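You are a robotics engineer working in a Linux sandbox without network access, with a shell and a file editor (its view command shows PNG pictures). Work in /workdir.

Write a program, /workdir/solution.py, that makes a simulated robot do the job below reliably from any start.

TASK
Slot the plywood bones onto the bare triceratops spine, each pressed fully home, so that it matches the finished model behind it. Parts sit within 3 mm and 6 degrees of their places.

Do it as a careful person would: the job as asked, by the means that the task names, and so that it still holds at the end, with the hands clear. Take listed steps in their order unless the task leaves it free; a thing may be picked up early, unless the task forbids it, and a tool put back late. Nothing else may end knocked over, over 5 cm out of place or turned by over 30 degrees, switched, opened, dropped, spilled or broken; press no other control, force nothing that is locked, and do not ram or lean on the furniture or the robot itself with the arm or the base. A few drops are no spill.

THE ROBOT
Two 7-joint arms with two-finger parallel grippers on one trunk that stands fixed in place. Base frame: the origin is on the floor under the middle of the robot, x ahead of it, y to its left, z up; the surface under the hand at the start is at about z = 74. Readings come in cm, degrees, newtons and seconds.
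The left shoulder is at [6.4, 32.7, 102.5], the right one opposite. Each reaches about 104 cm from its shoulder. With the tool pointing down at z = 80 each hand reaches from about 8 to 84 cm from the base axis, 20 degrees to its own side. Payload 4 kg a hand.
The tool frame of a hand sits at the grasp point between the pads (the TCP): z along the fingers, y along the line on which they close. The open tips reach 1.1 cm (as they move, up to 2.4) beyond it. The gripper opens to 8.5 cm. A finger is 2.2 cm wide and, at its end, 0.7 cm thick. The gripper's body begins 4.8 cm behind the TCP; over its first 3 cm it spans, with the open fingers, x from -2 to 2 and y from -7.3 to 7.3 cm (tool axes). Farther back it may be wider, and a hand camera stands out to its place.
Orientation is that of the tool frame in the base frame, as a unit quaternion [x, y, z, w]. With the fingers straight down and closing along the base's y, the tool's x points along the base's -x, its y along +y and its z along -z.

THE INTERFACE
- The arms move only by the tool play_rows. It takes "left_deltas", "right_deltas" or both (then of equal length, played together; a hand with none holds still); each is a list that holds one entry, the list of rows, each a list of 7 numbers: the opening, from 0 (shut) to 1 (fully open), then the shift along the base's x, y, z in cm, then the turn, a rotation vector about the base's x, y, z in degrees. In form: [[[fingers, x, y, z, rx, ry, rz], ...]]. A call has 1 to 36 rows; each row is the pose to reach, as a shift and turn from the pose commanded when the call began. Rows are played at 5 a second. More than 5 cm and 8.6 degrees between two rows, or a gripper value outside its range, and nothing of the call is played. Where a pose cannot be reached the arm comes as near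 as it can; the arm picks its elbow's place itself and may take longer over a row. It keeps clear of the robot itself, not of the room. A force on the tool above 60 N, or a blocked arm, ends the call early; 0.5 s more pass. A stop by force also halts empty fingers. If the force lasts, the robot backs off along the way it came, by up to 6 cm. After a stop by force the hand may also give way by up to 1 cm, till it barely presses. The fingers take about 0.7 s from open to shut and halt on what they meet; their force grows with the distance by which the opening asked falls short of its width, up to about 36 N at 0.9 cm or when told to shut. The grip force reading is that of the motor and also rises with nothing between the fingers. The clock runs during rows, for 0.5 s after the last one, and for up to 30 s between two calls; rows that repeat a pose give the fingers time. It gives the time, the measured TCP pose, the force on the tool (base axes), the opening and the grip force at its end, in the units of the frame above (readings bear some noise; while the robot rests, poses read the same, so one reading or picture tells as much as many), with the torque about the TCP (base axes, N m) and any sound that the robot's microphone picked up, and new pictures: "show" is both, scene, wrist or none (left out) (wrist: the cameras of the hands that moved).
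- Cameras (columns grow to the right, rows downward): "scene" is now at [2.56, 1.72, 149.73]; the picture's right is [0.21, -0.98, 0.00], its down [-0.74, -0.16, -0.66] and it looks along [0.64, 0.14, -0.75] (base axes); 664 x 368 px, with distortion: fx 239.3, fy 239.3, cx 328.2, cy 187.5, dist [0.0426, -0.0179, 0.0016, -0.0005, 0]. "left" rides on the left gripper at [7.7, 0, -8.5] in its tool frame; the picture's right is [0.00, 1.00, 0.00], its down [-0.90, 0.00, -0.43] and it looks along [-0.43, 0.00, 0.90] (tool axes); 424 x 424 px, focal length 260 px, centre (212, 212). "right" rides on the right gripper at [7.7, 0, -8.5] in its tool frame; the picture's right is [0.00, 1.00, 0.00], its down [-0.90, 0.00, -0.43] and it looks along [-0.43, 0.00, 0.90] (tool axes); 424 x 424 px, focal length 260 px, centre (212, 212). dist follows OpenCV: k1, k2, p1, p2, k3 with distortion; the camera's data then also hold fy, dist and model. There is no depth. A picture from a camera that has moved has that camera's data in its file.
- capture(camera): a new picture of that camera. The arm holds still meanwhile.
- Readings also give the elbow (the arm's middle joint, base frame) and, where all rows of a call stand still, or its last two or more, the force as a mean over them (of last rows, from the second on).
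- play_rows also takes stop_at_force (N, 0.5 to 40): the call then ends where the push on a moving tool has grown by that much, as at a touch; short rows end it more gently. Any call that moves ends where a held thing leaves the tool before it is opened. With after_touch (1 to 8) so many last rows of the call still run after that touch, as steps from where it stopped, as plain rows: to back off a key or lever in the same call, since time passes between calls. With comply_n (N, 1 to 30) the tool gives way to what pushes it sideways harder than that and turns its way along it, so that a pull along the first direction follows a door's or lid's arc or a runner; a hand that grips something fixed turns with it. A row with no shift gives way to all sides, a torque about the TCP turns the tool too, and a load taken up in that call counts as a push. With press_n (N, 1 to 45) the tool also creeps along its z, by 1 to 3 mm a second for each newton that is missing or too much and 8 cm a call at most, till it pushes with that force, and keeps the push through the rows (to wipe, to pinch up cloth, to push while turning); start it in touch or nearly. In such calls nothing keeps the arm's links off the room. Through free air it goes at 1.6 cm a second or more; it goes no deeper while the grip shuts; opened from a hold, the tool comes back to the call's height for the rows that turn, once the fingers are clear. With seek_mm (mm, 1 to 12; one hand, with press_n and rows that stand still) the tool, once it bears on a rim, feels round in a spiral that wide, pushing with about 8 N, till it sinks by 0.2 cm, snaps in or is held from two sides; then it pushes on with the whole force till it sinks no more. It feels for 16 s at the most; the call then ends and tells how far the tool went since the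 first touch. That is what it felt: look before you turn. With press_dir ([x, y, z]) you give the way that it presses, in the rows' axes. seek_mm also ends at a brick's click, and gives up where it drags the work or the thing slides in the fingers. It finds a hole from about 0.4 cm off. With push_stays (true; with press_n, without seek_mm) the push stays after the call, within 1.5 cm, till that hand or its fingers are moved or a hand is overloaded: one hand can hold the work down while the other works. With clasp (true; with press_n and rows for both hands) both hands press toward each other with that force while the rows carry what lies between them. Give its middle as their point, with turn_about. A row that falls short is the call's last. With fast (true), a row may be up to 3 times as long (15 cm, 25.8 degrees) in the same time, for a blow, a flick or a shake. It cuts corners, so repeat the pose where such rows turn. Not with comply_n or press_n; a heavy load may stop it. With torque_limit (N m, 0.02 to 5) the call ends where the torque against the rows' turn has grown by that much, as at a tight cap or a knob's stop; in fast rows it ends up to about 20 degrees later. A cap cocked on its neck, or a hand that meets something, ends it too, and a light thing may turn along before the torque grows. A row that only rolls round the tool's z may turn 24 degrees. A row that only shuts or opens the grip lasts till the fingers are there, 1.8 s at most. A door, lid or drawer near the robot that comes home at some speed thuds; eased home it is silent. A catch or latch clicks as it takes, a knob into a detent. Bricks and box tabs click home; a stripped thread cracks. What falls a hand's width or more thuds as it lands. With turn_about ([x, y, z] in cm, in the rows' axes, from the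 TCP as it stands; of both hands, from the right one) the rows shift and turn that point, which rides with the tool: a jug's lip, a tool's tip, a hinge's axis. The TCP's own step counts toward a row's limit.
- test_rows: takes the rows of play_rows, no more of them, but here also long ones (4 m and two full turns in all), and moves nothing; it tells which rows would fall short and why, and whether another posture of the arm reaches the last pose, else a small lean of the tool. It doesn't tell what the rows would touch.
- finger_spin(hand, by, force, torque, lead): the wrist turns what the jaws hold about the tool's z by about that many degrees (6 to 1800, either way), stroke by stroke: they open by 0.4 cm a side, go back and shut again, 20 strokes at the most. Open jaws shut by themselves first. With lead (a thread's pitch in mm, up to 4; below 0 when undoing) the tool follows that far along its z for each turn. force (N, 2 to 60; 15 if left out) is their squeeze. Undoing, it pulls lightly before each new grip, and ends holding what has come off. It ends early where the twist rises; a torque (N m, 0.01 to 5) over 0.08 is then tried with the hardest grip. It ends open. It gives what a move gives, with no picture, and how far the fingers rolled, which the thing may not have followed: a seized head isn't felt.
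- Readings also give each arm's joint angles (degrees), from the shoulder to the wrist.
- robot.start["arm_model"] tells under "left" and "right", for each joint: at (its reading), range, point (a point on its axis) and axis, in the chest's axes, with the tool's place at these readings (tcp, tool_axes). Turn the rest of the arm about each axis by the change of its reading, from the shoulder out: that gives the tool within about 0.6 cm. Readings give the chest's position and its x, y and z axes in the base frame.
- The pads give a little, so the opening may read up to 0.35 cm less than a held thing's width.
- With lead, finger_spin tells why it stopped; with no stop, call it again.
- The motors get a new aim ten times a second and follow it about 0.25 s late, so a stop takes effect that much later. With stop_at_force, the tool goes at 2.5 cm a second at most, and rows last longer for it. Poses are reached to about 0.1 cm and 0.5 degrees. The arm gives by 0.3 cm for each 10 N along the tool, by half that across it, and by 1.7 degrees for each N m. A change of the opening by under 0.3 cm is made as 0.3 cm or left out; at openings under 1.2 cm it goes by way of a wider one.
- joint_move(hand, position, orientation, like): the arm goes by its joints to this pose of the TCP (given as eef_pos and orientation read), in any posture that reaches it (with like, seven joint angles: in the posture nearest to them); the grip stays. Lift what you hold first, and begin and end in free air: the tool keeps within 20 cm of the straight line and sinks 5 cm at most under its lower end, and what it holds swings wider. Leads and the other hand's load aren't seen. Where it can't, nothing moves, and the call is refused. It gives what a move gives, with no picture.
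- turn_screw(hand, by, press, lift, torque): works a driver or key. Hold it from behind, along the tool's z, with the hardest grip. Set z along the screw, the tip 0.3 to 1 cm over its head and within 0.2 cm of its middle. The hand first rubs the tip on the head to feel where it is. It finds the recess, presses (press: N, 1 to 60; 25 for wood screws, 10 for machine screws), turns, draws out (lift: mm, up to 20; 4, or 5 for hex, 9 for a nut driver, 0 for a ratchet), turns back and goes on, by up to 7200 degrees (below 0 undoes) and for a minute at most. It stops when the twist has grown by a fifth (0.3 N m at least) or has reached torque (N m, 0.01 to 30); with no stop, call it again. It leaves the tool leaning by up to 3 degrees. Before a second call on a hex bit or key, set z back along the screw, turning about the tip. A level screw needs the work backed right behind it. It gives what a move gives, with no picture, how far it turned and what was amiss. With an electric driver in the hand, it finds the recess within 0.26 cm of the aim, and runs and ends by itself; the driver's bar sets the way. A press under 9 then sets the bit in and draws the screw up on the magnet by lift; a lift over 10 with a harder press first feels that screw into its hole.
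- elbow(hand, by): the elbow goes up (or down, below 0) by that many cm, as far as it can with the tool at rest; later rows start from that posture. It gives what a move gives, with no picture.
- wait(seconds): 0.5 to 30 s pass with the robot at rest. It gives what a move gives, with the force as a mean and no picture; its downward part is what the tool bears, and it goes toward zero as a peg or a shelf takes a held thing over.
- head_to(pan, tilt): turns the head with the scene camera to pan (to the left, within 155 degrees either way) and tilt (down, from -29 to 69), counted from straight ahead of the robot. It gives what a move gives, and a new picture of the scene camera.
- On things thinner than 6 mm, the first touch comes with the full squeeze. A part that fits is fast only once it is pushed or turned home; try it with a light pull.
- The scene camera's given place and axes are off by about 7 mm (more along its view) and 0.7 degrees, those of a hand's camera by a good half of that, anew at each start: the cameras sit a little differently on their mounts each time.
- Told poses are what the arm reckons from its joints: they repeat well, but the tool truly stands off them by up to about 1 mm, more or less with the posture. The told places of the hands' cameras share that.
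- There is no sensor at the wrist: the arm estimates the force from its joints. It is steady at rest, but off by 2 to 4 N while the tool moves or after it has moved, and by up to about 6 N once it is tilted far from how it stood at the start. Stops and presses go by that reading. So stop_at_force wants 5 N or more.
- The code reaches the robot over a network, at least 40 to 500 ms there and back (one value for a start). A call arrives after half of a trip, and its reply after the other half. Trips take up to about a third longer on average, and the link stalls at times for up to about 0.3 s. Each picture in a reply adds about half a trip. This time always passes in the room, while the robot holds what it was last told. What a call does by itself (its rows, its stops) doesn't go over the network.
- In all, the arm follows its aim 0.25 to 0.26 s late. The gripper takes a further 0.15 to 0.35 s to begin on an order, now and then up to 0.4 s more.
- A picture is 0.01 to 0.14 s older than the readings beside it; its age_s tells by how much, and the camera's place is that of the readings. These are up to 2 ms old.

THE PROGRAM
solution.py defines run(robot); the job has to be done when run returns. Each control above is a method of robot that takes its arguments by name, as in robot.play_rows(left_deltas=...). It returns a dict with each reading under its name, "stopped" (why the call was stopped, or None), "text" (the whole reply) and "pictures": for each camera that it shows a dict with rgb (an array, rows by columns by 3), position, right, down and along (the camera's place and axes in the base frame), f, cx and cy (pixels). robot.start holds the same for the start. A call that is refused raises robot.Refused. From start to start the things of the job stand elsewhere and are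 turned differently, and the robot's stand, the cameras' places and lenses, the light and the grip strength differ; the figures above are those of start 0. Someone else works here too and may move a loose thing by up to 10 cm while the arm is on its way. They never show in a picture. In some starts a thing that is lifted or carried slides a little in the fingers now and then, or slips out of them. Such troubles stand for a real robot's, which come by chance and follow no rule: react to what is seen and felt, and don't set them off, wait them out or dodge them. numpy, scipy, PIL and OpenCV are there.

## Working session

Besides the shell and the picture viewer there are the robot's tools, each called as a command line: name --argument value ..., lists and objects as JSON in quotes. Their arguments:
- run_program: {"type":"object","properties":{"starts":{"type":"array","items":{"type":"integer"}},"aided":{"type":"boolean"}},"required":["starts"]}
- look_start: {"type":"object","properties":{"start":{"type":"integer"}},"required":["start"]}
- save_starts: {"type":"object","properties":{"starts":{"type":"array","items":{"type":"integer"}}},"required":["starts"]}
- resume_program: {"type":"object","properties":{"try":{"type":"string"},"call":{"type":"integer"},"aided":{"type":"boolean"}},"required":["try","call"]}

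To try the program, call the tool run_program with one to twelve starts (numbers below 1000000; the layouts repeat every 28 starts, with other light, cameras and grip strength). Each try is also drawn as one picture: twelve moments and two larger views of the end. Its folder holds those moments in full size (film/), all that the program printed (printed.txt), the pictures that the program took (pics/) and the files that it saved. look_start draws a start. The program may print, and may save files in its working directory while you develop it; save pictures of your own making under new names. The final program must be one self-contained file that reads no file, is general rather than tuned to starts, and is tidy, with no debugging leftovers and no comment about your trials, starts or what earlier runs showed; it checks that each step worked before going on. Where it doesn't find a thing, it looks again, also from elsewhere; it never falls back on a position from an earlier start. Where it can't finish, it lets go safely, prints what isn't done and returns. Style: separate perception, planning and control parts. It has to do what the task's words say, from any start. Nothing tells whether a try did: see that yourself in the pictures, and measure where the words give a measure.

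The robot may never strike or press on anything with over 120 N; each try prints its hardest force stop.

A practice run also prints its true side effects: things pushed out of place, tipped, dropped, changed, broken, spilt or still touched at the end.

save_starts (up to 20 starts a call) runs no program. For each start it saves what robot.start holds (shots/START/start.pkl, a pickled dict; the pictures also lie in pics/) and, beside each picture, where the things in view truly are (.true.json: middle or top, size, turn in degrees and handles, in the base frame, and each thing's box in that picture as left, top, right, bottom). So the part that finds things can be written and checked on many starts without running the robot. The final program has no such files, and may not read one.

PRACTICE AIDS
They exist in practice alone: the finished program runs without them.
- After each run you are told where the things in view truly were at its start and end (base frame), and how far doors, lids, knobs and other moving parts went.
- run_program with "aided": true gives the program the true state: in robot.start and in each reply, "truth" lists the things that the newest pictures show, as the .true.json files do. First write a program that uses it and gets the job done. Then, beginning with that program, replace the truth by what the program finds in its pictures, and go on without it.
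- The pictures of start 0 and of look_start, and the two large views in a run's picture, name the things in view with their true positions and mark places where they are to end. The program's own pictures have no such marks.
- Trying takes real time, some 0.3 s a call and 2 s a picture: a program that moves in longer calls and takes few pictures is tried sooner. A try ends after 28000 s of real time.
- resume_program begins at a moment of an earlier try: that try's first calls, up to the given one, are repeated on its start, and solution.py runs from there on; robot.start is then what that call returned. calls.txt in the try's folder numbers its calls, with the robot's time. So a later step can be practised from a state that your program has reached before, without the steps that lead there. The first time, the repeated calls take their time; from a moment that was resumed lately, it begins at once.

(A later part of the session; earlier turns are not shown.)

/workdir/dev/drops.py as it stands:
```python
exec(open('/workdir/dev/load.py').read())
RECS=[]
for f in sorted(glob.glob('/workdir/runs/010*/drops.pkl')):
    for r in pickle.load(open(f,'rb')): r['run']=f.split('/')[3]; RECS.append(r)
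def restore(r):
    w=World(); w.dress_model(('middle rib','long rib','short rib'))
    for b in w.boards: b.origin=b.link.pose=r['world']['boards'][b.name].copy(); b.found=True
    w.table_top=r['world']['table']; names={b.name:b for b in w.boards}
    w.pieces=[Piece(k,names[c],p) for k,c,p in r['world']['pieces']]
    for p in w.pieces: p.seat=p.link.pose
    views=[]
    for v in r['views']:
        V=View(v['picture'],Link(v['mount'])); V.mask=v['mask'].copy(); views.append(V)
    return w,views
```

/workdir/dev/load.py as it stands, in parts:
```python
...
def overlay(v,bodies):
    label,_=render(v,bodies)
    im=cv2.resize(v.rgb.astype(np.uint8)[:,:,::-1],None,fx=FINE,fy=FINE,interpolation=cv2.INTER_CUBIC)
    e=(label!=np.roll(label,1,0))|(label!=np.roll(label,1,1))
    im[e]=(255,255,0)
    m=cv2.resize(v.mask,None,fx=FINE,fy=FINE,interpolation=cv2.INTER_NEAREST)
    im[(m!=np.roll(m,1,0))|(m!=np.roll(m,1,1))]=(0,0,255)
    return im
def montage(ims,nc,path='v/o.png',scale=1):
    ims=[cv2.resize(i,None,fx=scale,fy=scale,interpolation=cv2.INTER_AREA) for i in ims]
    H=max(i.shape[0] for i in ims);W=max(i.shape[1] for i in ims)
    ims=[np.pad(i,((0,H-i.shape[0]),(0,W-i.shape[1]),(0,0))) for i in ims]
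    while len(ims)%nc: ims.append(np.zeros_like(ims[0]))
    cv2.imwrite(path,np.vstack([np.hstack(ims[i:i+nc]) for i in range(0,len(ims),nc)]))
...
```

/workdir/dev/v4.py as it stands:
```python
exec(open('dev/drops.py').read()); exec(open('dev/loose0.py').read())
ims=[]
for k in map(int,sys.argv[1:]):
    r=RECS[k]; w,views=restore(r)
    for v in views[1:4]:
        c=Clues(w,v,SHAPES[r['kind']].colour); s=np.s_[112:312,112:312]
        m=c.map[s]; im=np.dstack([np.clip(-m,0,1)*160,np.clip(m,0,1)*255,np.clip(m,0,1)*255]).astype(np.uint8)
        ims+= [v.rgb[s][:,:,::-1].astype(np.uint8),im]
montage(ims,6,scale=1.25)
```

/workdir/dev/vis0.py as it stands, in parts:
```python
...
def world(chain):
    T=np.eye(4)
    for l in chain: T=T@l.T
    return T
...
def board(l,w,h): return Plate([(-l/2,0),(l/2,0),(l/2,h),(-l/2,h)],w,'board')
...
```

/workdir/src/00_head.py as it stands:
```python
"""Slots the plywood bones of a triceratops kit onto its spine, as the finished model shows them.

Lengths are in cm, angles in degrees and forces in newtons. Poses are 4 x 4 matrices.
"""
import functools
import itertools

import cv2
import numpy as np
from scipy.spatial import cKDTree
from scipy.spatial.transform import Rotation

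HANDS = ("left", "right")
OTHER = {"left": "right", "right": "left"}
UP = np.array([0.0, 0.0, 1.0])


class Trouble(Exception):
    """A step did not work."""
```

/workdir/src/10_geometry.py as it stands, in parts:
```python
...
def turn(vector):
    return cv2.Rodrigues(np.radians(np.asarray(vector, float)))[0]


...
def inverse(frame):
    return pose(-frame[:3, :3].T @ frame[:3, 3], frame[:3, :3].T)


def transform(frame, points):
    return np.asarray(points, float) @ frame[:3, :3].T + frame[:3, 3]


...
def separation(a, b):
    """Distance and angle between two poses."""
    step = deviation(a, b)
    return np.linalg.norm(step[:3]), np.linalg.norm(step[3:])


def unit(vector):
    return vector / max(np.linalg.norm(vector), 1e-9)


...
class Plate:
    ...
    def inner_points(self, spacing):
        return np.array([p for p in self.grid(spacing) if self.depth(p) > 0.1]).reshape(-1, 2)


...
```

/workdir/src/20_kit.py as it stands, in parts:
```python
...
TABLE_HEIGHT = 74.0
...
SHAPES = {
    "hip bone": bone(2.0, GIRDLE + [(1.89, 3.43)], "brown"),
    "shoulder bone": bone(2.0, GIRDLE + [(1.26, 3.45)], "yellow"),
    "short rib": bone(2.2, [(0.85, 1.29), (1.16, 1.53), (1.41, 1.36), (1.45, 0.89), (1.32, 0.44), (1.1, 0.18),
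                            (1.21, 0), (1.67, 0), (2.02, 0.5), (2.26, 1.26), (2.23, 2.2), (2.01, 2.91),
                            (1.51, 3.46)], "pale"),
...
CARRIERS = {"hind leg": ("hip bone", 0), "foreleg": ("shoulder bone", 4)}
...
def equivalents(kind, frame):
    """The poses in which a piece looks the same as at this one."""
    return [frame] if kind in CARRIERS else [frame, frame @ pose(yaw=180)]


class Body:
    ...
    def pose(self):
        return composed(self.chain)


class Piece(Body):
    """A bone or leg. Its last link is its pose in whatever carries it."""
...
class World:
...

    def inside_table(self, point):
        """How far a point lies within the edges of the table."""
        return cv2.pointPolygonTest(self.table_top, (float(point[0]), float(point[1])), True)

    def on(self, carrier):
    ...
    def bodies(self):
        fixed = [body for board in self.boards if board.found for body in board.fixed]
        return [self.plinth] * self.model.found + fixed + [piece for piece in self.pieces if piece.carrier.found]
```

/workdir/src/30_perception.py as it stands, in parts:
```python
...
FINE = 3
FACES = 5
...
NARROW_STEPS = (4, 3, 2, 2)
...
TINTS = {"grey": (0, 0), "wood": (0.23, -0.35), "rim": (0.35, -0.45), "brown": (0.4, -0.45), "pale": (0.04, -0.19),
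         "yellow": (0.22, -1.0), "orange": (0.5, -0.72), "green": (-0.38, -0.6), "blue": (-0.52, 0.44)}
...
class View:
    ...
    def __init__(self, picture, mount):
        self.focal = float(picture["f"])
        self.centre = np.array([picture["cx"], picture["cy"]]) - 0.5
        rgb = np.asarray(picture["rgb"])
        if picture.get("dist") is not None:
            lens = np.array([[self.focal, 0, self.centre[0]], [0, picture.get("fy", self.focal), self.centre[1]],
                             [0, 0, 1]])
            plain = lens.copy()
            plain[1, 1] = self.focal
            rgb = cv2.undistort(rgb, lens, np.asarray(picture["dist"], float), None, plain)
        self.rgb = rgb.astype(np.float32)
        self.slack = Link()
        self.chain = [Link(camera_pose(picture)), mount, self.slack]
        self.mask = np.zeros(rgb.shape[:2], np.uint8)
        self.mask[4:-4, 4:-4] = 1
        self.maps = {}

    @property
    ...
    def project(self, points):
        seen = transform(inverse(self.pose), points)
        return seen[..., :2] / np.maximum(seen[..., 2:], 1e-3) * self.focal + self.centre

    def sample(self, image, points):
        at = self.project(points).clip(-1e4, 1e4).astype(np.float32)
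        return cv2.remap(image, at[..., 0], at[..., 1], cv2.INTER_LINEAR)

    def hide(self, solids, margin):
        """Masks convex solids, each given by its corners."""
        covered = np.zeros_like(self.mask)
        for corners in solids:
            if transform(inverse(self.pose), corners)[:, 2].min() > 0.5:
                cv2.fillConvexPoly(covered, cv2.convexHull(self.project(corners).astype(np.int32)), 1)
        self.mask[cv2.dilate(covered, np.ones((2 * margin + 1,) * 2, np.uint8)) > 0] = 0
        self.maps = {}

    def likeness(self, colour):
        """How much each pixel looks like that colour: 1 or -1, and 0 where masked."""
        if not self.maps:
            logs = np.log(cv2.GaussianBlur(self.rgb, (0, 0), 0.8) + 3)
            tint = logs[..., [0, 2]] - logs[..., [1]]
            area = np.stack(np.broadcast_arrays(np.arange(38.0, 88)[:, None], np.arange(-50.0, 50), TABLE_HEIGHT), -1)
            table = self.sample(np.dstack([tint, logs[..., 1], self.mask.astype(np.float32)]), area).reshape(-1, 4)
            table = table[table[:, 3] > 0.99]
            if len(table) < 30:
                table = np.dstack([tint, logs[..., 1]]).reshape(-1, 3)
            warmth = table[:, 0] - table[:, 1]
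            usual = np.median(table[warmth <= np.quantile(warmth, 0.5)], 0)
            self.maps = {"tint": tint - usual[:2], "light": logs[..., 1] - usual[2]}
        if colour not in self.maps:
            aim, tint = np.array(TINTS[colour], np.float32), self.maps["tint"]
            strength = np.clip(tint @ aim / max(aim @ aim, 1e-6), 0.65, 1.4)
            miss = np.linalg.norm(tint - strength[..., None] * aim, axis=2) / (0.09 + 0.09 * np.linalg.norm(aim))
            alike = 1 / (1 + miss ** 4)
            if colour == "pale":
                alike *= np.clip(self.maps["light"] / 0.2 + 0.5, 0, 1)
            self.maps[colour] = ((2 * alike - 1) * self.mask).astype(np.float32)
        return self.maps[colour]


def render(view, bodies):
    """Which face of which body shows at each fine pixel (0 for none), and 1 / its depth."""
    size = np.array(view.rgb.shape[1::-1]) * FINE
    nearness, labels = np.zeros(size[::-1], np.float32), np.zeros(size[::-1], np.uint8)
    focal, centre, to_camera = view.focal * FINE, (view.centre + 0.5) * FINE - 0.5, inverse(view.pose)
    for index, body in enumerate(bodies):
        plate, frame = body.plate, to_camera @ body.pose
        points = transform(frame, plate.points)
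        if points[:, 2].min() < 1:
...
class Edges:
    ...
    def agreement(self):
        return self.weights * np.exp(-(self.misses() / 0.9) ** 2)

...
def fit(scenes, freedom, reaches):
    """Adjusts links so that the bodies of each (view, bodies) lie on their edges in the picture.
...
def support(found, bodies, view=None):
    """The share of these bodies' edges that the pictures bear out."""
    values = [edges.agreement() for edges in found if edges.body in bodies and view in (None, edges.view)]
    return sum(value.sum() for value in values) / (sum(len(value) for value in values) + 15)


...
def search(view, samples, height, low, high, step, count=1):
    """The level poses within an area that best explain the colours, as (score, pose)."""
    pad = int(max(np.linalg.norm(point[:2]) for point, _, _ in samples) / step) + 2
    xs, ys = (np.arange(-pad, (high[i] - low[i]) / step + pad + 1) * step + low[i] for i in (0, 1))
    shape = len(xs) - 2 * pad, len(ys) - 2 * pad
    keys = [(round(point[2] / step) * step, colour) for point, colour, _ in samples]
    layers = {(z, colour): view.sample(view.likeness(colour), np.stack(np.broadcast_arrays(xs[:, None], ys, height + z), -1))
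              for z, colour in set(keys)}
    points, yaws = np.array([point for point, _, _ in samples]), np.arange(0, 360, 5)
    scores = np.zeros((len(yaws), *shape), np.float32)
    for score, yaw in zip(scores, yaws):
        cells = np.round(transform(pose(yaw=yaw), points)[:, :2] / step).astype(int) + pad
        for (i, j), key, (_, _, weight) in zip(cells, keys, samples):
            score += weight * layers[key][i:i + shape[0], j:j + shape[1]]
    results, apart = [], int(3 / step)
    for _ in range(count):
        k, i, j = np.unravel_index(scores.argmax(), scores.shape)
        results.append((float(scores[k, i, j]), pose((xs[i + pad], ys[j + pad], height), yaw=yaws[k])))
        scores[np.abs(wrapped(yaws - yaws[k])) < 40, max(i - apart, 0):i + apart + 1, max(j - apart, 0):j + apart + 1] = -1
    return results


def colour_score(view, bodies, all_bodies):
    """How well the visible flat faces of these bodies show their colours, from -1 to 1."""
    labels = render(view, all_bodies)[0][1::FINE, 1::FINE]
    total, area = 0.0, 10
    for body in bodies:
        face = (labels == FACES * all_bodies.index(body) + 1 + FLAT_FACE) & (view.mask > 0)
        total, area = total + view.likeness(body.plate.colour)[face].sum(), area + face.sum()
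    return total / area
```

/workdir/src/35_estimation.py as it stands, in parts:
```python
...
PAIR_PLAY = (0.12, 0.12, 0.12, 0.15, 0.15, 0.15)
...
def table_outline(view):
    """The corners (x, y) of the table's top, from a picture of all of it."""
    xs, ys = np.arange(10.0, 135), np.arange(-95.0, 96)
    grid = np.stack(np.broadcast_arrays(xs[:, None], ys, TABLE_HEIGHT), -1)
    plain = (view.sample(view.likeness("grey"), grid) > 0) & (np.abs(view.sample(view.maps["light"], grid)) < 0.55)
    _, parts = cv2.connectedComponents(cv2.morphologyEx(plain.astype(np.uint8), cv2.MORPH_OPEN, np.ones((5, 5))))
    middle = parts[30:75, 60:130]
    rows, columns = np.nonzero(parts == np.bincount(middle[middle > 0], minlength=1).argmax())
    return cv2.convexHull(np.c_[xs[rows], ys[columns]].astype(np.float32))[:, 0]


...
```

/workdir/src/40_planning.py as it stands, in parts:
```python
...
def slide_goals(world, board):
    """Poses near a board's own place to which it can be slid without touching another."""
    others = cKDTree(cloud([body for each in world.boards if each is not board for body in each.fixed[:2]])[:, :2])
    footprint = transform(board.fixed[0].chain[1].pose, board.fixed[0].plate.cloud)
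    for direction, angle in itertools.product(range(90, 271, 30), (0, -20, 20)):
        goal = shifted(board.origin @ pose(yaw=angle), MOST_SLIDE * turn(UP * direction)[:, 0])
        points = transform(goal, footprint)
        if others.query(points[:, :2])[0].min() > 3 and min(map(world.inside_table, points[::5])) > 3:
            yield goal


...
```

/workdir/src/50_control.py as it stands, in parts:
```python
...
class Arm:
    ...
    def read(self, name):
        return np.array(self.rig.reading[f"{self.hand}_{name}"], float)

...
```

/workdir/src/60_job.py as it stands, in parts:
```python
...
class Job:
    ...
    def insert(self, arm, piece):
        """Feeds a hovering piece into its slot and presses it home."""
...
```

View /workdir/v/o.png

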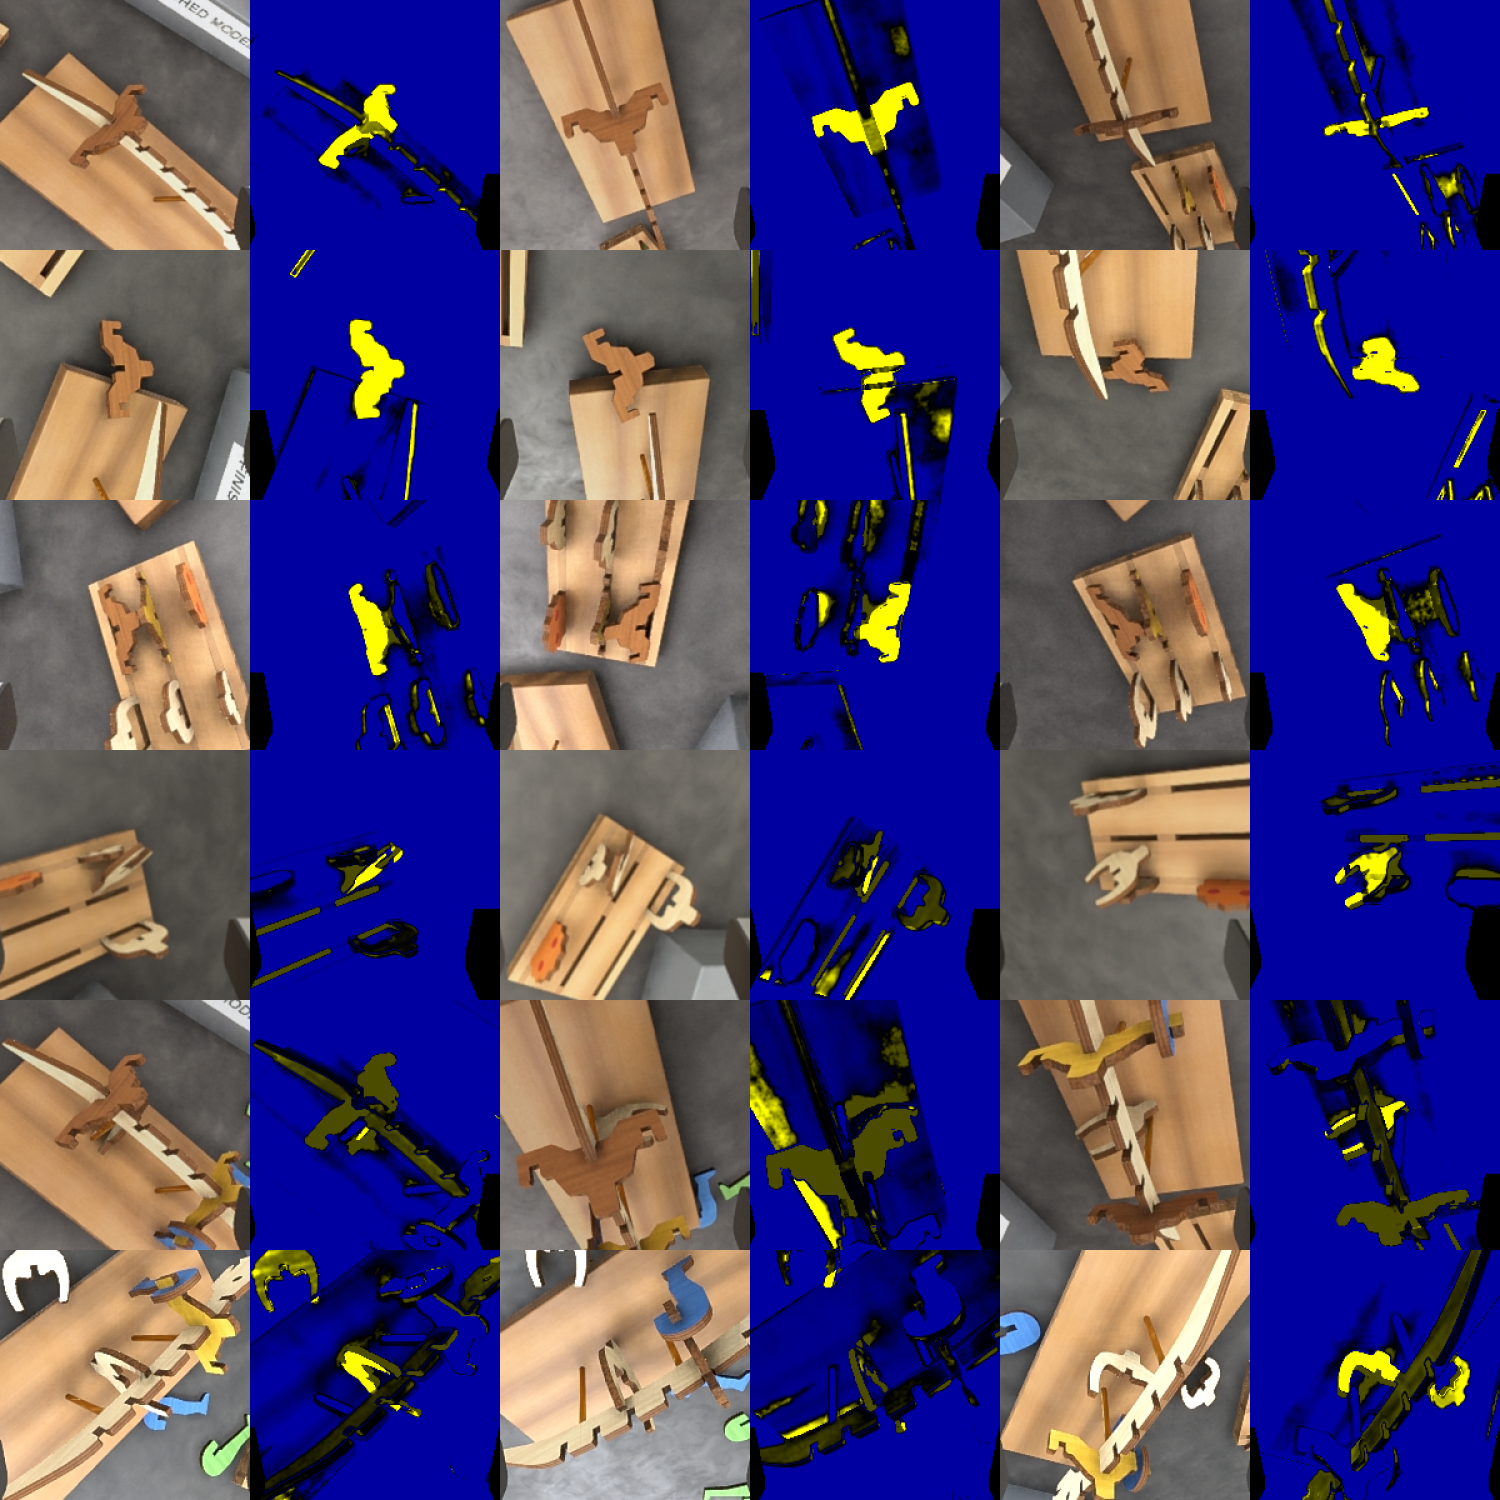

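```bash
cd /workdir && cat > src/36_strays.py <<'EOF'
# How each colour looks beside the table's, as (log red/green, log blue/green, log brightness):
# its middle, how far light and shade move it either way, and its scatter.
LOOKS = {"rim": ((0.33, -0.42, -0.3), (0.06, -0.08, -0.25), (0.06, 0.08, 0.25)),
         "brown": ((0.38, -0.46, -0.1), (0.06, -0.07, -0.2), (0.05, 0.06, 0.2)),
         "pale": ((0.04, -0.15, 0.6), (0.05, -0.13, -0.3), (0.04, 0.05, 0.25)),
         "yellow": ((0.2, -0.9, 0.35), (0.04, -0.25, -0.1), (0.07, 0.12, 0.35)),
         "orange": ((0.58, -0.66, -0.1), (0.12, -0.12, -0.2), (0.09, 0.12, 0.35)),
         "green": ((-0.3, -0.52, 0.2), (-0.1, -0.15, -0.1), (0.1, 0.1, 0.35)),
         "blue": ((-0.42, 0.38, 0.0), (-0.2, 0.15, -0.1), (0.1, 0.1, 0.35))}
SCATTER = {"table": (0.03, 0.035, 0.25), "wood": (0.04, 0.05, 0.2), "grey": (0.04, 0.06, 1), "ply": (0.07, 0.1, 0.35)}
STRAY_PLAY = (1, 1, 1, 15, 15, 15)


def colour_cost(shade, colour):
    middle, way, scatter = (np.array(values, np.float32) for values in LOOKS[colour])
    off, way = (shade - middle) / scatter, way / scatter
    off -= np.clip(off @ way / (way @ way), -1, 1)[..., None] * way
    return (off ** 2).sum(2) + 2 * np.log(scatter.prod()) + 1.5


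class Clue:
    """For each pixel of a view, how strongly it speaks for (1) or against (-1) a stray piece."""

    def __init__(self, world, view, piece):
        self.view, bodies = view, [body for body in world.bodies() if body is not piece]
        labels, nearness = (image[1::FINE, 1::FINE] for image in render(view, bodies))
        pixels = np.stack(np.meshgrid(*map(np.arange, view.mask.shape[::-1])), -1)
        rays = np.insert((pixels - view.centre) / view.focal, 2, 1, -1) @ view.pose[:3, :3].T
        to_table = (view.pose[2, 3] - TABLE_HEIGHT) / np.maximum(-rays[..., 2], 1e-3)
        self.depth = np.minimum(to_table, 1 / np.maximum(nearness, 1e-4)).astype(np.float32)
        counts = (view.mask > 0) & ((labels > 0) | (world.inside_table(view.pose[:3, 3] + rays * to_table[..., None]) > 1.5))

        expected, scatter = np.zeros_like(view.shade), np.zeros_like(view.shade) + np.float32(SCATTER["table"])
        for label in np.unique(labels[counts]):
            here = labels == label
            expected[here] = np.median(view.shade[here & counts], 0)
            if label:
                scatter[here] = SCATTER.get(bodies[(label - 1) // FACES].plate.colour, SCATTER["ply"])
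        near = np.ones((5, 5), np.uint8)
        scatter = cv2.dilate(scatter, near)
        off = view.shade - np.clip(view.shade, cv2.erode(expected, near), cv2.dilate(expected, near))
        usual = np.minimum(((off / scatter) ** 2).sum(2), 16) + 2 * np.log(scatter.prod(2))
        face, rim = (np.clip((usual - colour_cost(view.shade, colour)) / 6, -1, 1) for colour in (piece.plate.colour, "rim"))
        self.map = (np.maximum(face, np.minimum(rim, 0.3)) * counts).astype(np.float32)

    def at(self, points, blur):
        """What the view says of these points; nothing where they are hidden."""
        rows = points.reshape(-1, points.shape[-2], 3)
        hidden = transform(inverse(self.view.pose), rows)[..., 2] > self.view.sample(self.depth, rows) + 0.6
        return (self.view.sample(cv2.GaussianBlur(self.map, (0, 0), blur), rows) * ~hidden).reshape(points.shape[:-1])


def lattice(low, high, step):
    return np.stack(np.meshgrid(*(np.arange(a, b + step / 2, step) for a, b in zip(low, high)), indexing="ij"), -1)


def likeliest_place(world, clues, fell_at):
    """Where on the table the clues point to, and how strongly."""
    points = lattice((*world.table_top.min(0), TABLE_HEIGHT + 0.6), (*world.table_top.max(0), TABLE_HEIGHT + 15), 0.8)
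    said = np.array([clue.at(points, 1.0) for clue in clues])
    agreed = np.clip(said.sum(0) / np.maximum(np.abs(said).sum(0), 1) * 2 - 1, 0, 1) * np.sqrt(said.max(0).clip(0) * said.sum(0).clip(0))
    score = gaussian_filter(agreed, (2, 2, 1), mode="constant")
    score *= 1 - 0.03 * (points[..., 2] - TABLE_HEIGHT)
    score /= 1 + np.linalg.norm(points[..., :2] - fell_at[:2], axis=-1) / 25
    best = np.unravel_index(score.argmax(), score.shape)
    return points[best], score[best]


@functools.cache
def attitudes(symmetric):
    """Rotations that cover all the ways in which a plate may lie, in groups with the same normal."""
    groups = []
    for slope in np.arange(0, 91 if symmetric else 181, 15):
        for side in np.linspace(0, 360, int(24 * np.sin(np.radians(slope))) + 1, endpoint=False):
            tipped = turn(UP * side) @ turn((90 + slope, 0, 0))
            groups.append([tipped @ turn((0, spin, 0)) for spin in range(0, 360, 12)])
    return np.array(groups)


def stray_guesses(world, clues, piece, place):
    """The poses near a place in which a piece best covers what the clues show, the best first."""
    step, reach, pad = 0.4, 11, 14
    points = lattice(place - step * (reach + pad), place + step * (reach + pad), step)
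    boards = [board.fixed[0] for board in world.boards] + [world.plinth]
    buried = np.any([inside_box(body, points) > 0.2 for body in boards] + [points[..., 2] < TABLE_HEIGHT - 0.2], 0)
    volumes = np.array([np.where(buried, -1, clue.at(points, 1.5)) for clue in clues], np.float32)
    sights = np.array([unit(place - clue.view.pose[:3, 3]) for clue in clues])
    spots = np.insert(piece.plate.inner_points(0.55), 1, 0, 1) - piece.plate.middle

    def weights(axes):
        return np.abs(sights @ axes[:, 1]).astype(np.float32) + 0.15

    def score(frame):
        cells = ((transform(frame, spots) - points[0, 0, 0]) / step).T
        return weights(frame[:3, :3]) @ [map_coordinates(volume, cells, order=1).mean() for volume in volumes]

    rough = []
    for group in attitudes(piece.kind not in CARRIERS):
        windows = np.lib.stride_tricks.sliding_window_view(np.tensordot(weights(group[0]), volumes, 1), (2 * reach + 1,) * 3)
        for axes in group:
            sums = windows[tuple((np.round(spots @ axes.T / step).astype(int) + pad).T)].sum(0)
            best = np.array(np.unravel_index(sums.argmax(), sums.shape))
            rough.append((sums.max(), pose(points[tuple(best + pad)], axes)))
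    guesses = []
    for frame in distinct(piece.kind, rough, 16):
        for size in (1, 1, 0.5, 0.5, 0.25):
            for move in np.vstack([np.eye(6), -np.eye(6)]) * size:
                frame = max(frame, frame @ pose(0.3 * move[:3], turn(6 * move[3:])), key=score)
        guesses.append((score(frame), frame))
    return [(score(frame), frame @ pose(-piece.plate.middle)) for frame in distinct(piece.kind, guesses, 5)]


def distinct(kind, rated, count):
    """The best of the rated poses that are not alike."""
    kept = []
    for _, frame in sorted(rated, key=lambda entry: -entry[0]):
        if len(kept) == count:
            break
        if not any(np.all(np.array(separation(same, old)) < (1, 22)) for old in kept for same in equivalents(kind, frame)):
            kept.append(frame)
    return kept


def inside_box(body, points):
    local = transform(inverse(body.pose), points)
    return np.minimum(local - body.plate.low, body.plate.high - local).min(-1)
EOF
python3 - <<'EOF'
s=open('src/00_head.py').read()
s=s.replace("from scipy.spatial import","from scipy.ndimage import gaussian_filter, map_coordinates\nfrom scipy.spatial import")
open('src/00_head.py','w').write(s)
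s=open('src/20_kit.py').read()
s=s.replace('''    def inside_table(self, point):
        """How far a point lies within the edges of the table."""
        return cv2.pointPolygonTest(self.table_top, (float(point[0]), float(point[1])), True)
''','''    def inside_table(self, points):
        """How far points lie within the edges of the table."""
        sides = ConvexHull(self.table_top).equations
        return -(points[..., :2] @ sides[:, :2].T + sides[:, 2]).max(-1)
''')
open('src/20_kit.py','w').write(s)
s=open('src/00_head.py').read()
s=s.replace("import cKDTree","import ConvexHull, cKDTree")
open('src/00_head.py','w').write(s)
s=open('src/40_planning.py').read()
s=s.replace("min(map(world.inside_table, points[::5])) > 3","world.inside_table(points).min() > 3")
open('src/40_planning.py','w').write(s)
s=open('src/30_perception.py').read()
a=s.index("    def likeness(self, colour):"); b=s.index("def render(")
s=s[:a]+'''    def around(self, point, radius):
        """The part of the view that shows a ball."""
        part, middle = copy.copy(self), self.project(point)
        reach = radius * self.focal / np.linalg.norm(point - self.pose[:3, 3]) + 12
        size = np.array(self.mask.shape[::-1])
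        (x0, y0), (x1, y1) = np.clip(middle - reach, 0, size - 20).astype(int), np.clip(middle + reach, 20, size).astype(int)
        part.rgb, part.centre = self.rgb[y0:y1, x0:x1].copy(), self.centre - (x0, y0)
        part.mask = np.pad(self.mask[y0 + 4:y1 - 4, x0 + 4:x1 - 4], 4)
        return part

    @functools.cached_property
    def shade(self):
        """Each pixel as (log red/green, log blue/green, log brightness), counted from the table's."""
        logs = np.log(cv2.GaussianBlur(self.rgb, (0, 0), 0.8) + 3)
        shade = np.dstack([logs[..., [0, 2]] - logs[..., [1]], logs[..., 1]])
        area = np.stack(np.broadcast_arrays(np.arange(38.0, 88)[:, None], np.arange(-50.0, 50), TABLE_HEIGHT), -1)
        table = self.sample(shade, area)[self.sample(self.mask.astype(np.float32), area) > 0.99]
        if len(table) < 30:
            table = shade.reshape(-1, 3)
        warmth = table[:, 0] - table[:, 1]
        return shade - np.median(table[warmth <= np.quantile(warmth, 0.5)], 0)

    def likeness(self, colour):
        """How much each pixel looks like that colour: 1 or -1, and 0 where masked."""
        aim, tint = np.array(TINTS[colour], np.float32), self.shade[..., :2]
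        strength = np.clip(tint @ aim / max(aim @ aim, 1e-6), 0.65, 1.4)
        miss = np.linalg.norm(tint - strength[..., None] * aim, axis=2) / (0.09 + 0.09 * np.linalg.norm(aim))
        alike = 1 / (1 + miss ** 4)
        if colour == "pale":
            alike *= np.clip(self.shade[..., 2] / 0.2 + 0.5, 0, 1)
        return ((2 * alike - 1) * self.mask).astype(np.float32)


'''+s[b:]
s=s.replace("        self.mask[4:-4, 4:-4] = 1\n        self.maps = {}\n","        self.mask[4:-4, 4:-4] = 1\n").replace("> 0] = 0\n        self.maps = {}\n","> 0] = 0\n")
s=s.replace('''    layers = {(z, colour): view.sample(view.likeness(colour), np''','''    maps = {colour: view.likeness(colour) for colour in {colour for _, colour in keys}}
    layers = {(z, colour): view.sample(maps[colour], np''')
s=s[:s.index("def colour_score")].rstrip()+"\n"
open('src/30_perception.py','w').write(s)
s=open('src/35_estimation.py').read()
s=s.replace('view.maps["light"]','view.shade[..., 2]')
open('src/35_estimation.py','w').write(s)
s=open('src/00_head.py').read()
s=s.replace("import functools","import copy\nimport functools")
open('src/00_head.py','w').write(s)
EOF
cat > dev/v5.py <<'EOF'
exec(open('dev/drops.py').read())
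import os
from multiprocessing import Pool
KNOWN=pickle.load(open('dev/known.pkl','rb')) if os.path.exists('dev/known.pkl') else {}
def scene(k):
    r=RECS[k]; w,views=restore(r); w.table.found=True
    for j in range(k):
        if RECS[j]['run']==r['run'] and j in KNOWN: w.pieces.append(Piece(RECS[j]['kind'],w.table,KNOWN[j]))
    p=Piece(r['kind'],w.table,pose()); w.pieces.append(p)
    return r,w,views,p
def one(k):
    cv2.setNumThreads(1)
    r,w,views,p=scene(k); t=time.time(); true=np.array(r['true']['centre'])
    clues=[Clue(w,v,p) for v in views]
    out=f"{k:2d} {r['kind']:13s}"
    for n in (1,2,len(clues)):
        place,s=likeliest_place(w,clues[:n],r['last'][:3,3]); out+=f" {np.linalg.norm(place-true):4.1f}({s:.2f})"
    t1=time.time()
    G=stray_guesses(w,clues,p,place); t2=time.time()
    near=[v.around(place,9) for v in views]; res=[]
    for s,g in G:
        p.link.pose=g
        for v in near: v.slack.pose=np.eye(4)
        f=fit([(v,w.bodies()) for v in near],{p.link:STRAY_PLAY,**{v.slack:PAIR_PLAY for v in near}},NARROW_STEPS)
        res.append((s,support(f,[p]),p.link.pose,sum(e.agreement().sum() for e in f if e.body is p)))
    out+=' |'+' '.join(f"{s:.2f}/{u:.2f}/{n:3.0f}/{np.linalg.norm(transform(g,p.plate.middle)-true):.1f}" for s,u,g,n in res[:4])
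    best=max(res,key=lambda e:e[0]*e[1]); p.link.pose=best[2]
    out+=f" | err {np.linalg.norm(transform(best[2],p.plate.middle)-true):.1f} {np.degrees(np.arccos(best[2][2,2]))-r['true']['tilt']:.0f} t {t1-t:.0f} {t2-t1:.0f} {time.time()-t2:.0f}"
    return out,best[2],[cv2.resize(overlay(v,w.bodies()),(300,300),interpolation=cv2.INTER_AREA) for v in near[:5]]
if __name__=='__main__':
    ks=list(map(int,sys.argv[1:])) or range(len(RECS)); ims=[]
    with Pool(2) as P:
        for k,(o,g,im) in zip(ks,P.imap(one,ks)):
            print(o,flush=True); ims+=im+[im[0]*0]*(5-len(im))
            if np.linalg.norm(transform(g,SHAPES[RECS[k]['kind']].middle)-RECS[k]['true']['centre'])<.6: KNOWN[k]=g
    pickle.dump(KNOWN,open('dev/known.pkl','wb'))
    montage(ims[:30],5)
EOF
OMP_NUM_THREADS=1 OPENBLAS_NUM_THREADS=1 python3 dev/v5.py 13 24 43 21 1 10
```

```text
13 hip bone       9.4(0.23)  9.1(0.36) 22.1(0.32) |0.76/0.08/ 52/22.0 0.72/0.12/ 71/22.7 0.70/0.10/ 49/22.8 0.63/0.10/ 76/22.4 | err 22.7 86 t 1 1 2
24 hip bone       0.9(0.39)  0.4(0.62)  0.4(0.81) |4.14/0.76/1008/0.3 3.59/0.76/1004/0.3 3.50/0.42/533/0.4 2.54/0.12/148/0.6 | err 0.3 -0 t 1 1 2
43 hip bone       0.3(0.45)  1.4(0.65)  1.0(1.02) |4.14/0.68/1012/0.1 4.00/0.28/346/1.1 2.87/0.14/138/1.5 2.87/0.15/171/1.2 | err 0.1 -1 t 1 1 4
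21 middle rib     1.8(0.10)  1.8(0.17)  1.8(0.28) |1.25/0.72/759/0.0 1.08/0.22/168/1.8 1.01/0.19/176/1.4 0.94/0.24/167/1.1 | err 0.0 -0 t 1 1 2
 1 hind leg      61.5(0.00)  1.9(0.12)  1.9(0.31) |1.99/0.65/975/0.1 1.66/0.33/508/1.1 1.39/0.17/201/0.5 1.37/0.21/287/0.5 | err 0.1 -1 t 1 2 3
10 long rib      30.5(0.04) 12.8(0.21) 12.8(0.38) |1.36/0.41/619/11.4 1.00/0.28/301/11.6 0.70/0.20/280/11.6 0.42/0.10/142/12.6 | err 11.4 -63 t 1 1 3
```

View /workdir/v/o.png

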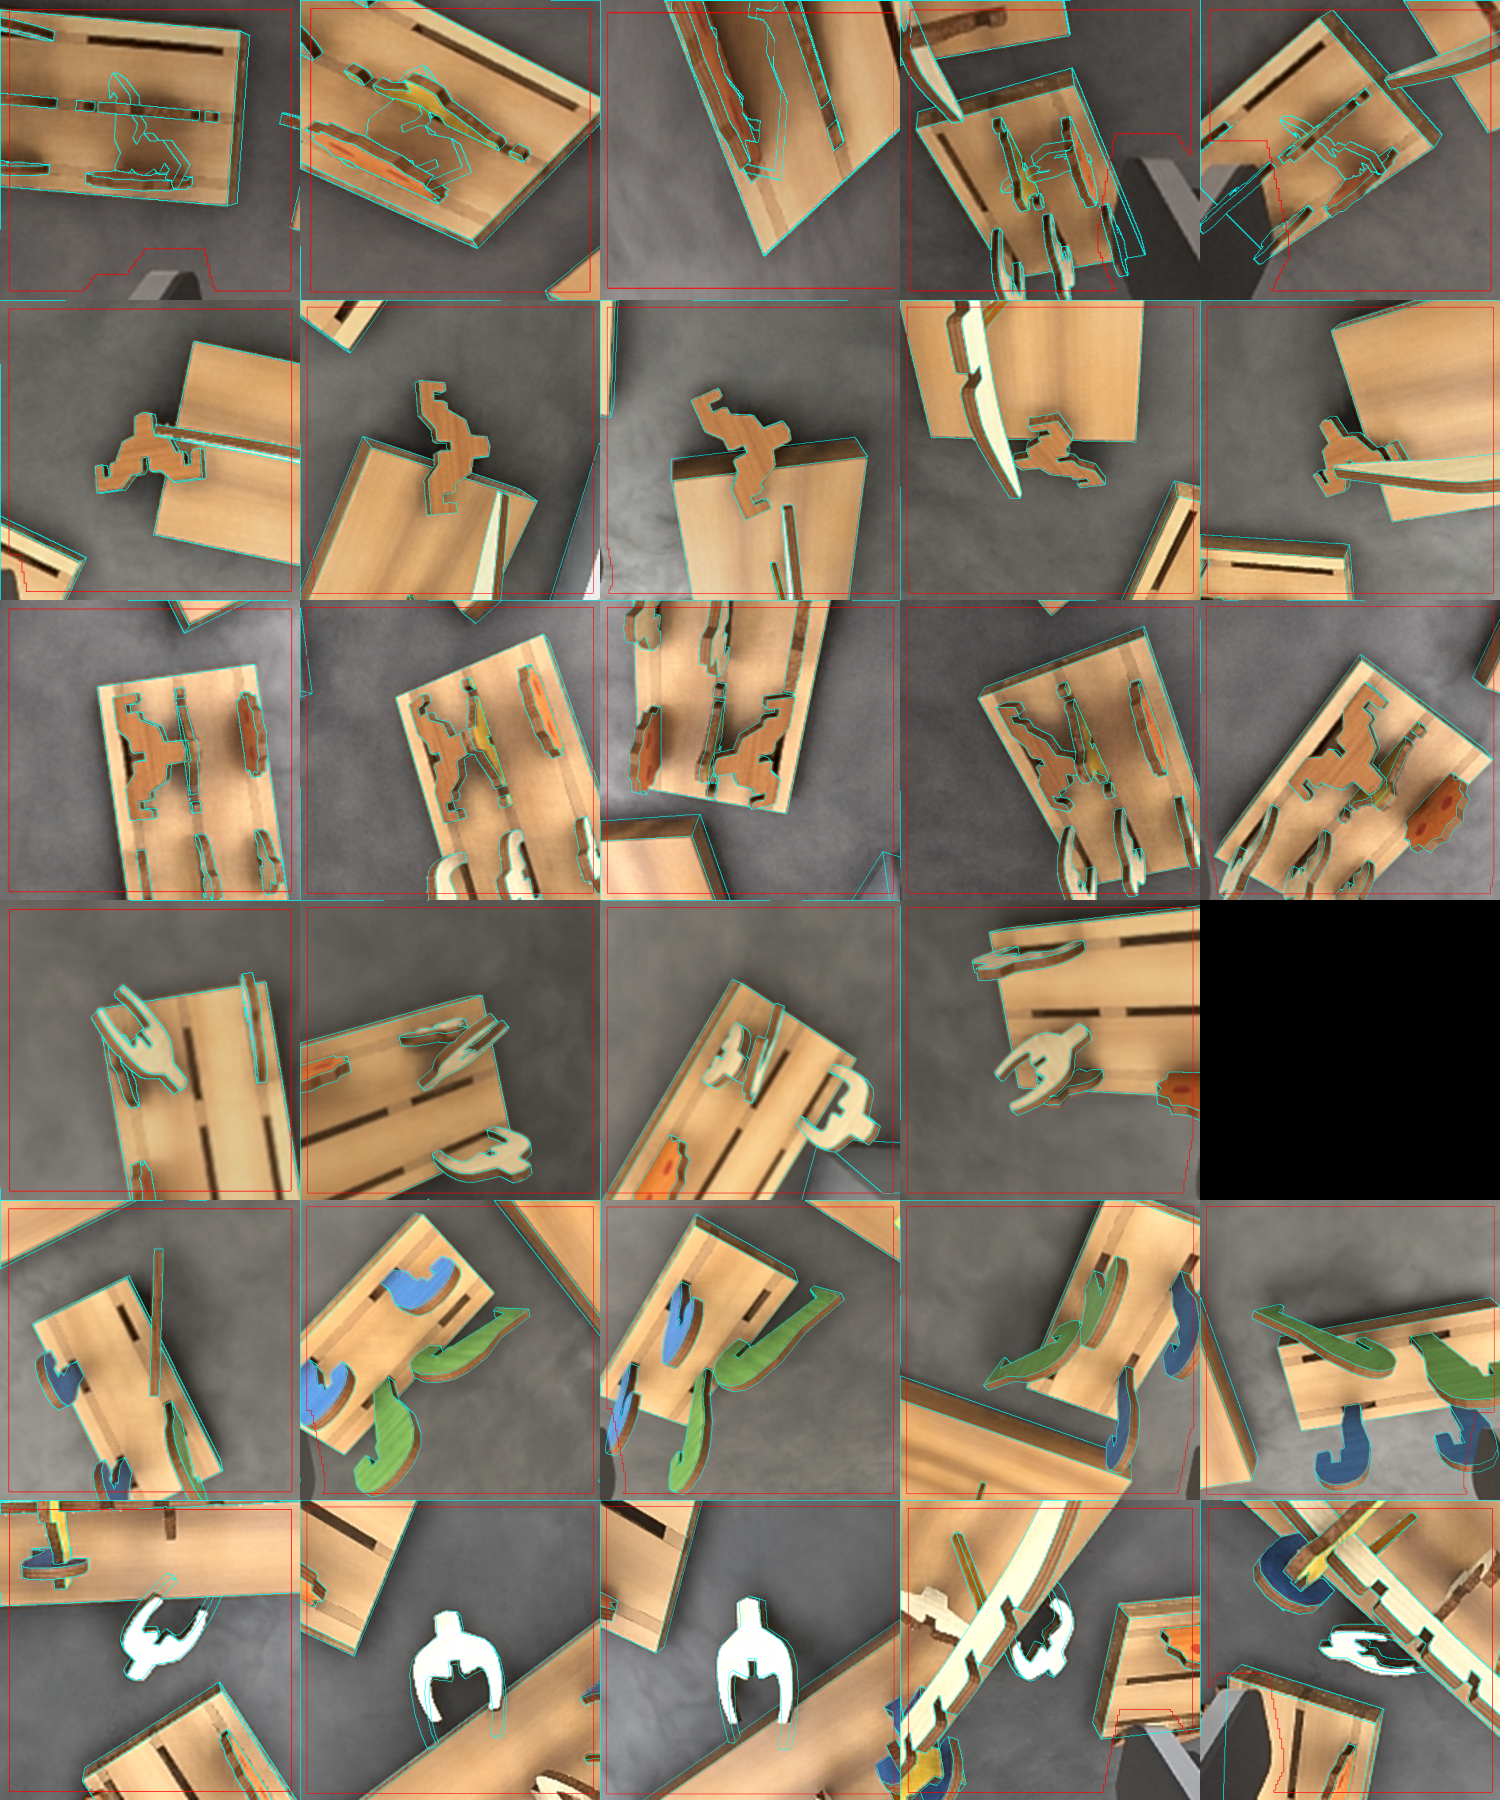

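```bash
cd /workdir && python3 - <<'EOF'
s=open('src/36_strays.py').read()
a=s.index("def likeliest_place"); b=s.index("@functools.cache\ndef attitudes")
s=s[:a]+'''def likely_places(world, clues, lost_at):
    """The few places over the table to which the clues point most."""
    points = lattice((*world.table_top.min(0), TABLE_HEIGHT + 0.6), (*world.table_top.max(0), TABLE_HEIGHT + 15), 0.8)
    said = np.array([clue.at(points, 1.0) for clue in clues])
    total = said.sum(0).clip(0)
    agreed = (2 * total / np.maximum(np.abs(said).sum(0), 1) - 1).clip(0) * total * said.max(0) ** 2
    score = gaussian_filter(agreed, 2, mode="constant")
    score /= 1 + np.linalg.norm(points[..., :2] - lost_at[:2], axis=-1) / 25
    for _ in range(3):
        best = np.unravel_index(score.argmax(), score.shape)
        if score[best] > 0.01:
            yield points[best]
        score[np.linalg.norm(points - points[best], axis=-1) < 6] = 0


'''+s[b:]
s+='''

def locate_stray(world, piece, views, lost_at):
    """Puts a stray piece where the views most suggest that it lies. Returns how well they bear that out."""
    clues = [Clue(world, view, piece) for view in views]
    guesses = [guess for place in likely_places(world, clues, lost_at) for guess in stray_guesses(world, clues, piece, place)]
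    fits = [(0, 0, piece.link.pose)]
    for cover, guess in sorted(guesses, key=lambda entry: -entry[0])[:6]:
        piece.link.pose = guess
        parts = [view.around(transform(guess, piece.plate.middle), 8) for view in views]
        for view in views:
            view.slack.pose = np.eye(4)
        found = fit([(part, world.bodies()) for part in parts],
                    {piece.link: STRAY_PLAY, **{view.slack: PAIR_PLAY for view in views}}, NARROW_STEPS)
        fits.append((cover * support(found, [piece]) ** 2, support(found, [piece]), piece.link.pose))
    _, rating, piece.link.pose = max(fits, key=lambda entry: entry[0])
    return rating
'''
open('src/36_strays.py','w').write(s)
s=open('dev/v5.py').read()
a=s.index("    clues=[Clue"); b=s.index("    return out,")
s=s[:a]+'''    out=f"{k:2d} {r['kind']:13s}"
    for n in NS:
        u=locate_stray(w,p,views[:n],r['last'][:3,3]); g=p.link.pose
        out+=f" | {u:.2f} {np.linalg.norm(transform(g,p.plate.middle)-true):4.1f} {np.degrees(np.arccos(g[2,2]))-r['true']['tilt']:4.0f} {time.time()-t:2.0f}s"; t=time.time()
    near=[v.around(true,8) for v in views]; best=(0,0,g)
'''+s[b:]
s=s.replace("def scene","NS=eval(os.environ.get('NS','(5,)'))\ndef scene")
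open('dev/v5.py','w').write(s)
EOF
export OMP_NUM_THREADS=1 OPENBLAS_NUM_THREADS=1; python3 dev/v5.py >/dev/null
```

```text
(no output)
```

```bash
cd /workdir && export OMP_NUM_THREADS=1 OPENBLAS_NUM_THREADS=1; NS="(1,2,5)" timeout 570 python3 dev/v5.py
```

```text
 0 hip bone      | 0.83  0.0   -3  4s | 0.84  0.1   -4  4s | 0.83  0.0   -3  4s
 1 hind leg      | 0.00 98.6  -58  0s | 0.66  0.1   -1  6s | 0.65  0.1   -1  9s
 2 hind leg      | 0.33  0.9    2  8s | 0.54  0.1    0  6s | 0.67  0.1    0 11s
 3 middle rib    | 0.42  0.8   83  3s | 0.77  0.1    2  4s | 0.80  0.1    0  7s
 4 frill         | 0.16  1.8   89  3s | 0.26  2.9   91  6s | 0.47  0.1   90  8s
 5 hip bone      | 0.50  0.4   -2  4s | 0.63  0.2   -1  5s | 0.64  0.2   -0  8s
 6 hind leg      | 0.84  0.2    1  8s | 0.85  0.2    0  8s | 0.85  0.2    0 11s
 7 hind leg      | 0.75  0.7   11  7s | 0.86  0.1   -0  8s | 0.85  0.1   -0 11s
 8 foreleg       | 0.86  1.0   10  6s | 0.87  0.1   -1  7s | 0.87  0.1   -1  9s
 9 middle rib    | 0.29 19.3   46  4s | 0.84  0.1   -1  4s | 0.81  0.1   -1  6s
10 long rib      | 0.08 31.4  -46  4s | 0.82  0.2   -0  5s | 0.79  0.2   -0 10s
11 short rib     | 0.32 24.0   26  3s | 0.86  0.1    0  4s | 0.82  0.1   -1  6s
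12 frill         | 0.35  1.3    5  5s | 0.36  0.8    0  6s | 0.50  0.5    6 10s
13 hip bone      | 0.24  9.7   80  4s | 0.58  0.1   -0  5s | 0.50  0.2    2  9s
14 hind leg      | 0.83  0.3   -2  7s | 0.85  0.2   -1  8s | 0.87  0.1   -1  8s
15 hind leg      | 0.84  1.1    5  7s | 0.86  0.1    0  8s | 0.84  0.1   -0  9s
16 foreleg       | 0.81  1.0    5  6s | 0.83  0.1    1  6s | 0.83  0.1    0  7s
17 middle rib    | 0.31 10.3   -0  3s | 0.36 22.7    3  4s | 0.32  0.8  -12  8s
18 long rib      | 0.87  0.4   -1  5s | 0.86  0.2    1  6s | 0.88  0.1   -0  9s
19 hind leg      | 0.49  0.3   -4  8s | 0.64  0.3    2  9s | 0.70  0.3    0 13s
20 foreleg       | 0.83  0.7    4  6s | 0.87  0.2    1  6s | 0.87  0.2    0  6s
21 middle rib    | 0.76  0.6    1  3s | 0.73  0.1    0  4s | 0.73  0.0    0  6s
22 long rib      | 0.72  1.2    5  4s | 0.70  0.1   -2  5s | 0.75  0.2   -1  7s
23 short rib     | 0.47 21.0   51  3s | 0.63 22.0    2  4s | 0.52 21.9    3  6s
24 hip bone      | 0.76  0.5   -2  4s | 0.73  0.3   -1  5s | 0.77  0.3   -0  7s
25 hind leg      | 0.32  2.8   98  8s | 0.69  0.2   -0  9s | 0.72  0.2   -0 14s
26 hind leg      | 0.84  0.1   -1  8s | 0.86  0.1   -0  9s | 0.86  0.1   -1 11s
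27 foreleg       | 0.80  0.6   -2  6s | 0.85  0.2   -0  7s | 0.86  0.1    0  6s
28 middle rib    | 0.82  0.6   -1  3s | 0.85  0.1   -1  4s | 0.87  0.1   -1  5s
29 foreleg       | 0.00 92.8    0  0s | 0.00 92.8    0  0s | 0.75  0.2    0  9s
30 frill         | 0.24  0.6   -0  5s | 0.36  0.5    0  6s | 0.29  0.2   -3  8s
31 shoulder bone | 0.00 108.8 -141  0s | 0.62  0.2   -0  5s | 0.67  0.2   -0  8s
32 hind leg      | 0.69  0.1   -7  8s | 0.76  0.1   -1  8s | 0.80  0.1   -0 11s
33 foreleg       | 0.37  2.7  -16  2s | 0.84  5.0   -0  7s | 0.87  4.9    0  9s
34 middle rib    | 0.24  1.2  104  3s | 0.78  0.1    0  4s | 0.78  0.1   -0  6s
35 hip bone      | 0.17 10.4   77  4s | 0.39  0.1    2  5s | 0.41  0.1    0  7s
36 shoulder bone | 0.00 108.1    0  0s | 0.69  0.0    1  5s | 0.73  0.1    0  9s
37 hind leg      | 0.83  0.3    0  8s | 0.83  0.1    3  9s | 0.84  0.1    0 11s
38 foreleg       | 0.77  0.1   -1  6s | 0.80  0.1    1  7s | 0.85  0.1    0 10s
39 foreleg       | 0.20  5.3  -54  4s | 0.84  0.1   -1  6s | 0.83  0.0   -0  6s
40 long rib      | 0.07 11.3   75  5s | 0.77  0.1    0  7s | 0.76  0.1    0  9s
41 short rib     | 0.15 14.9   11  3s | 0.39  0.4    9  5s | 0.79  0.1    0  9s
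42 frill         | 0.20  2.3   50  5s | 0.23  2.7   76  6s | 0.65  0.1    1 10s
43 hip bone      | 0.56  0.3   -0  4s | 0.65  0.1   -1  5s | 0.68  0.1   -1  8s
44 hind leg      | 0.84  0.5   -0  8s | 0.83  0.1   -0  8s | 0.83  0.0    0 10s
45 hind leg      | 0.84  0.2   -3  7s | 0.87  0.2   -2  8s | 0.84  0.2   -0 10s
46 foreleg       | 0.00 100.7  -18  0s | 0.79  0.2    1  7s | 0.82  0.2    0  9s
47 middle rib    | 0.84  0.5   -3  3s | 0.83  0.1    0  4s | 0.79  0.1   -0  7s
48 frill         | 0.12 10.3   46  5s | 0.20  5.2   26  6s | 0.29  4.4  102 10s
49 hind leg      | 0.84  0.2    0  7s | 0.85  0.1   -0  8s | 0.85  0.1   -0 11s
50 hind leg      | 0.86  0.3    3  7s | 0.89  0.2    1  8s | 0.86  0.1    0 10s
51 foreleg       | 0.84  1.7   -6  6s | 0.86  0.2   -0  6s | 0.84  0.2   -0  7s
52 middle rib    | 0.82  0.9   -2  4s | 0.84  0.0   -0  4s | 0.84  0.1   -0  7s
53 long rib      | 0.41 21.7   65  4s | 0.23 14.1  131  5s | 0.76  0.1    0 10s
54 hip bone      | 0.65  0.3   -5  4s | 0.71  0.2   -0  5s | 0.75  0.1    0  8s
55 hind leg      | 0.43  0.5   16  7s | 0.53  0.1    1  8s | 0.54  0.1   -0 10s
56 hind leg      | 0.00 101.6  -89  0s | 0.31  2.4  -12  8s | 0.23  2.2   -9 12s
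```

```bash
cd /workdir && export OMP_NUM_THREADS=1 OPENBLAS_NUM_THREADS=1; python3 dev/v4.py 4 30 48 56 2>&1 | tail -3; sed -i 's/exec(open(.dev\/loose0.py.).read())//; s/Clues(w,v,SHAPES\[r\[.kind.\]\].colour)/Clue(w,v,Piece(r["kind"],w.table,pose()))/' dev/v4.py; python3 dev/v4.py 4 30 48 56; python3 dev/v5.py 4 30 48 56 59 17 57 58; cp v/o.png v/a.png;  python3 dev/v4.py 4 30 48 56
```

```text
    c=Clues(w,v,SHAPES[r['kind']].colour); s=np.s_[112:312,112:312]
  File "<string>", line 8, in __init__
AttributeError: 'View' object has no attribute 'maps'
 4 frill         | 0.49  0.1   91  8s
30 frill         | 0.31  0.1   -3  7s
48 frill         | 0.24  4.2   39 11s
56 hind leg      | 0.23  2.2   -9 12s
59 frill         | 0.53  0.2    0 11s
17 middle rib    | 0.28  0.9   -9  9s
57 foreleg       | 0.88  0.2   -0  9s
58 long rib      | 0.12  4.8   70 10s
```

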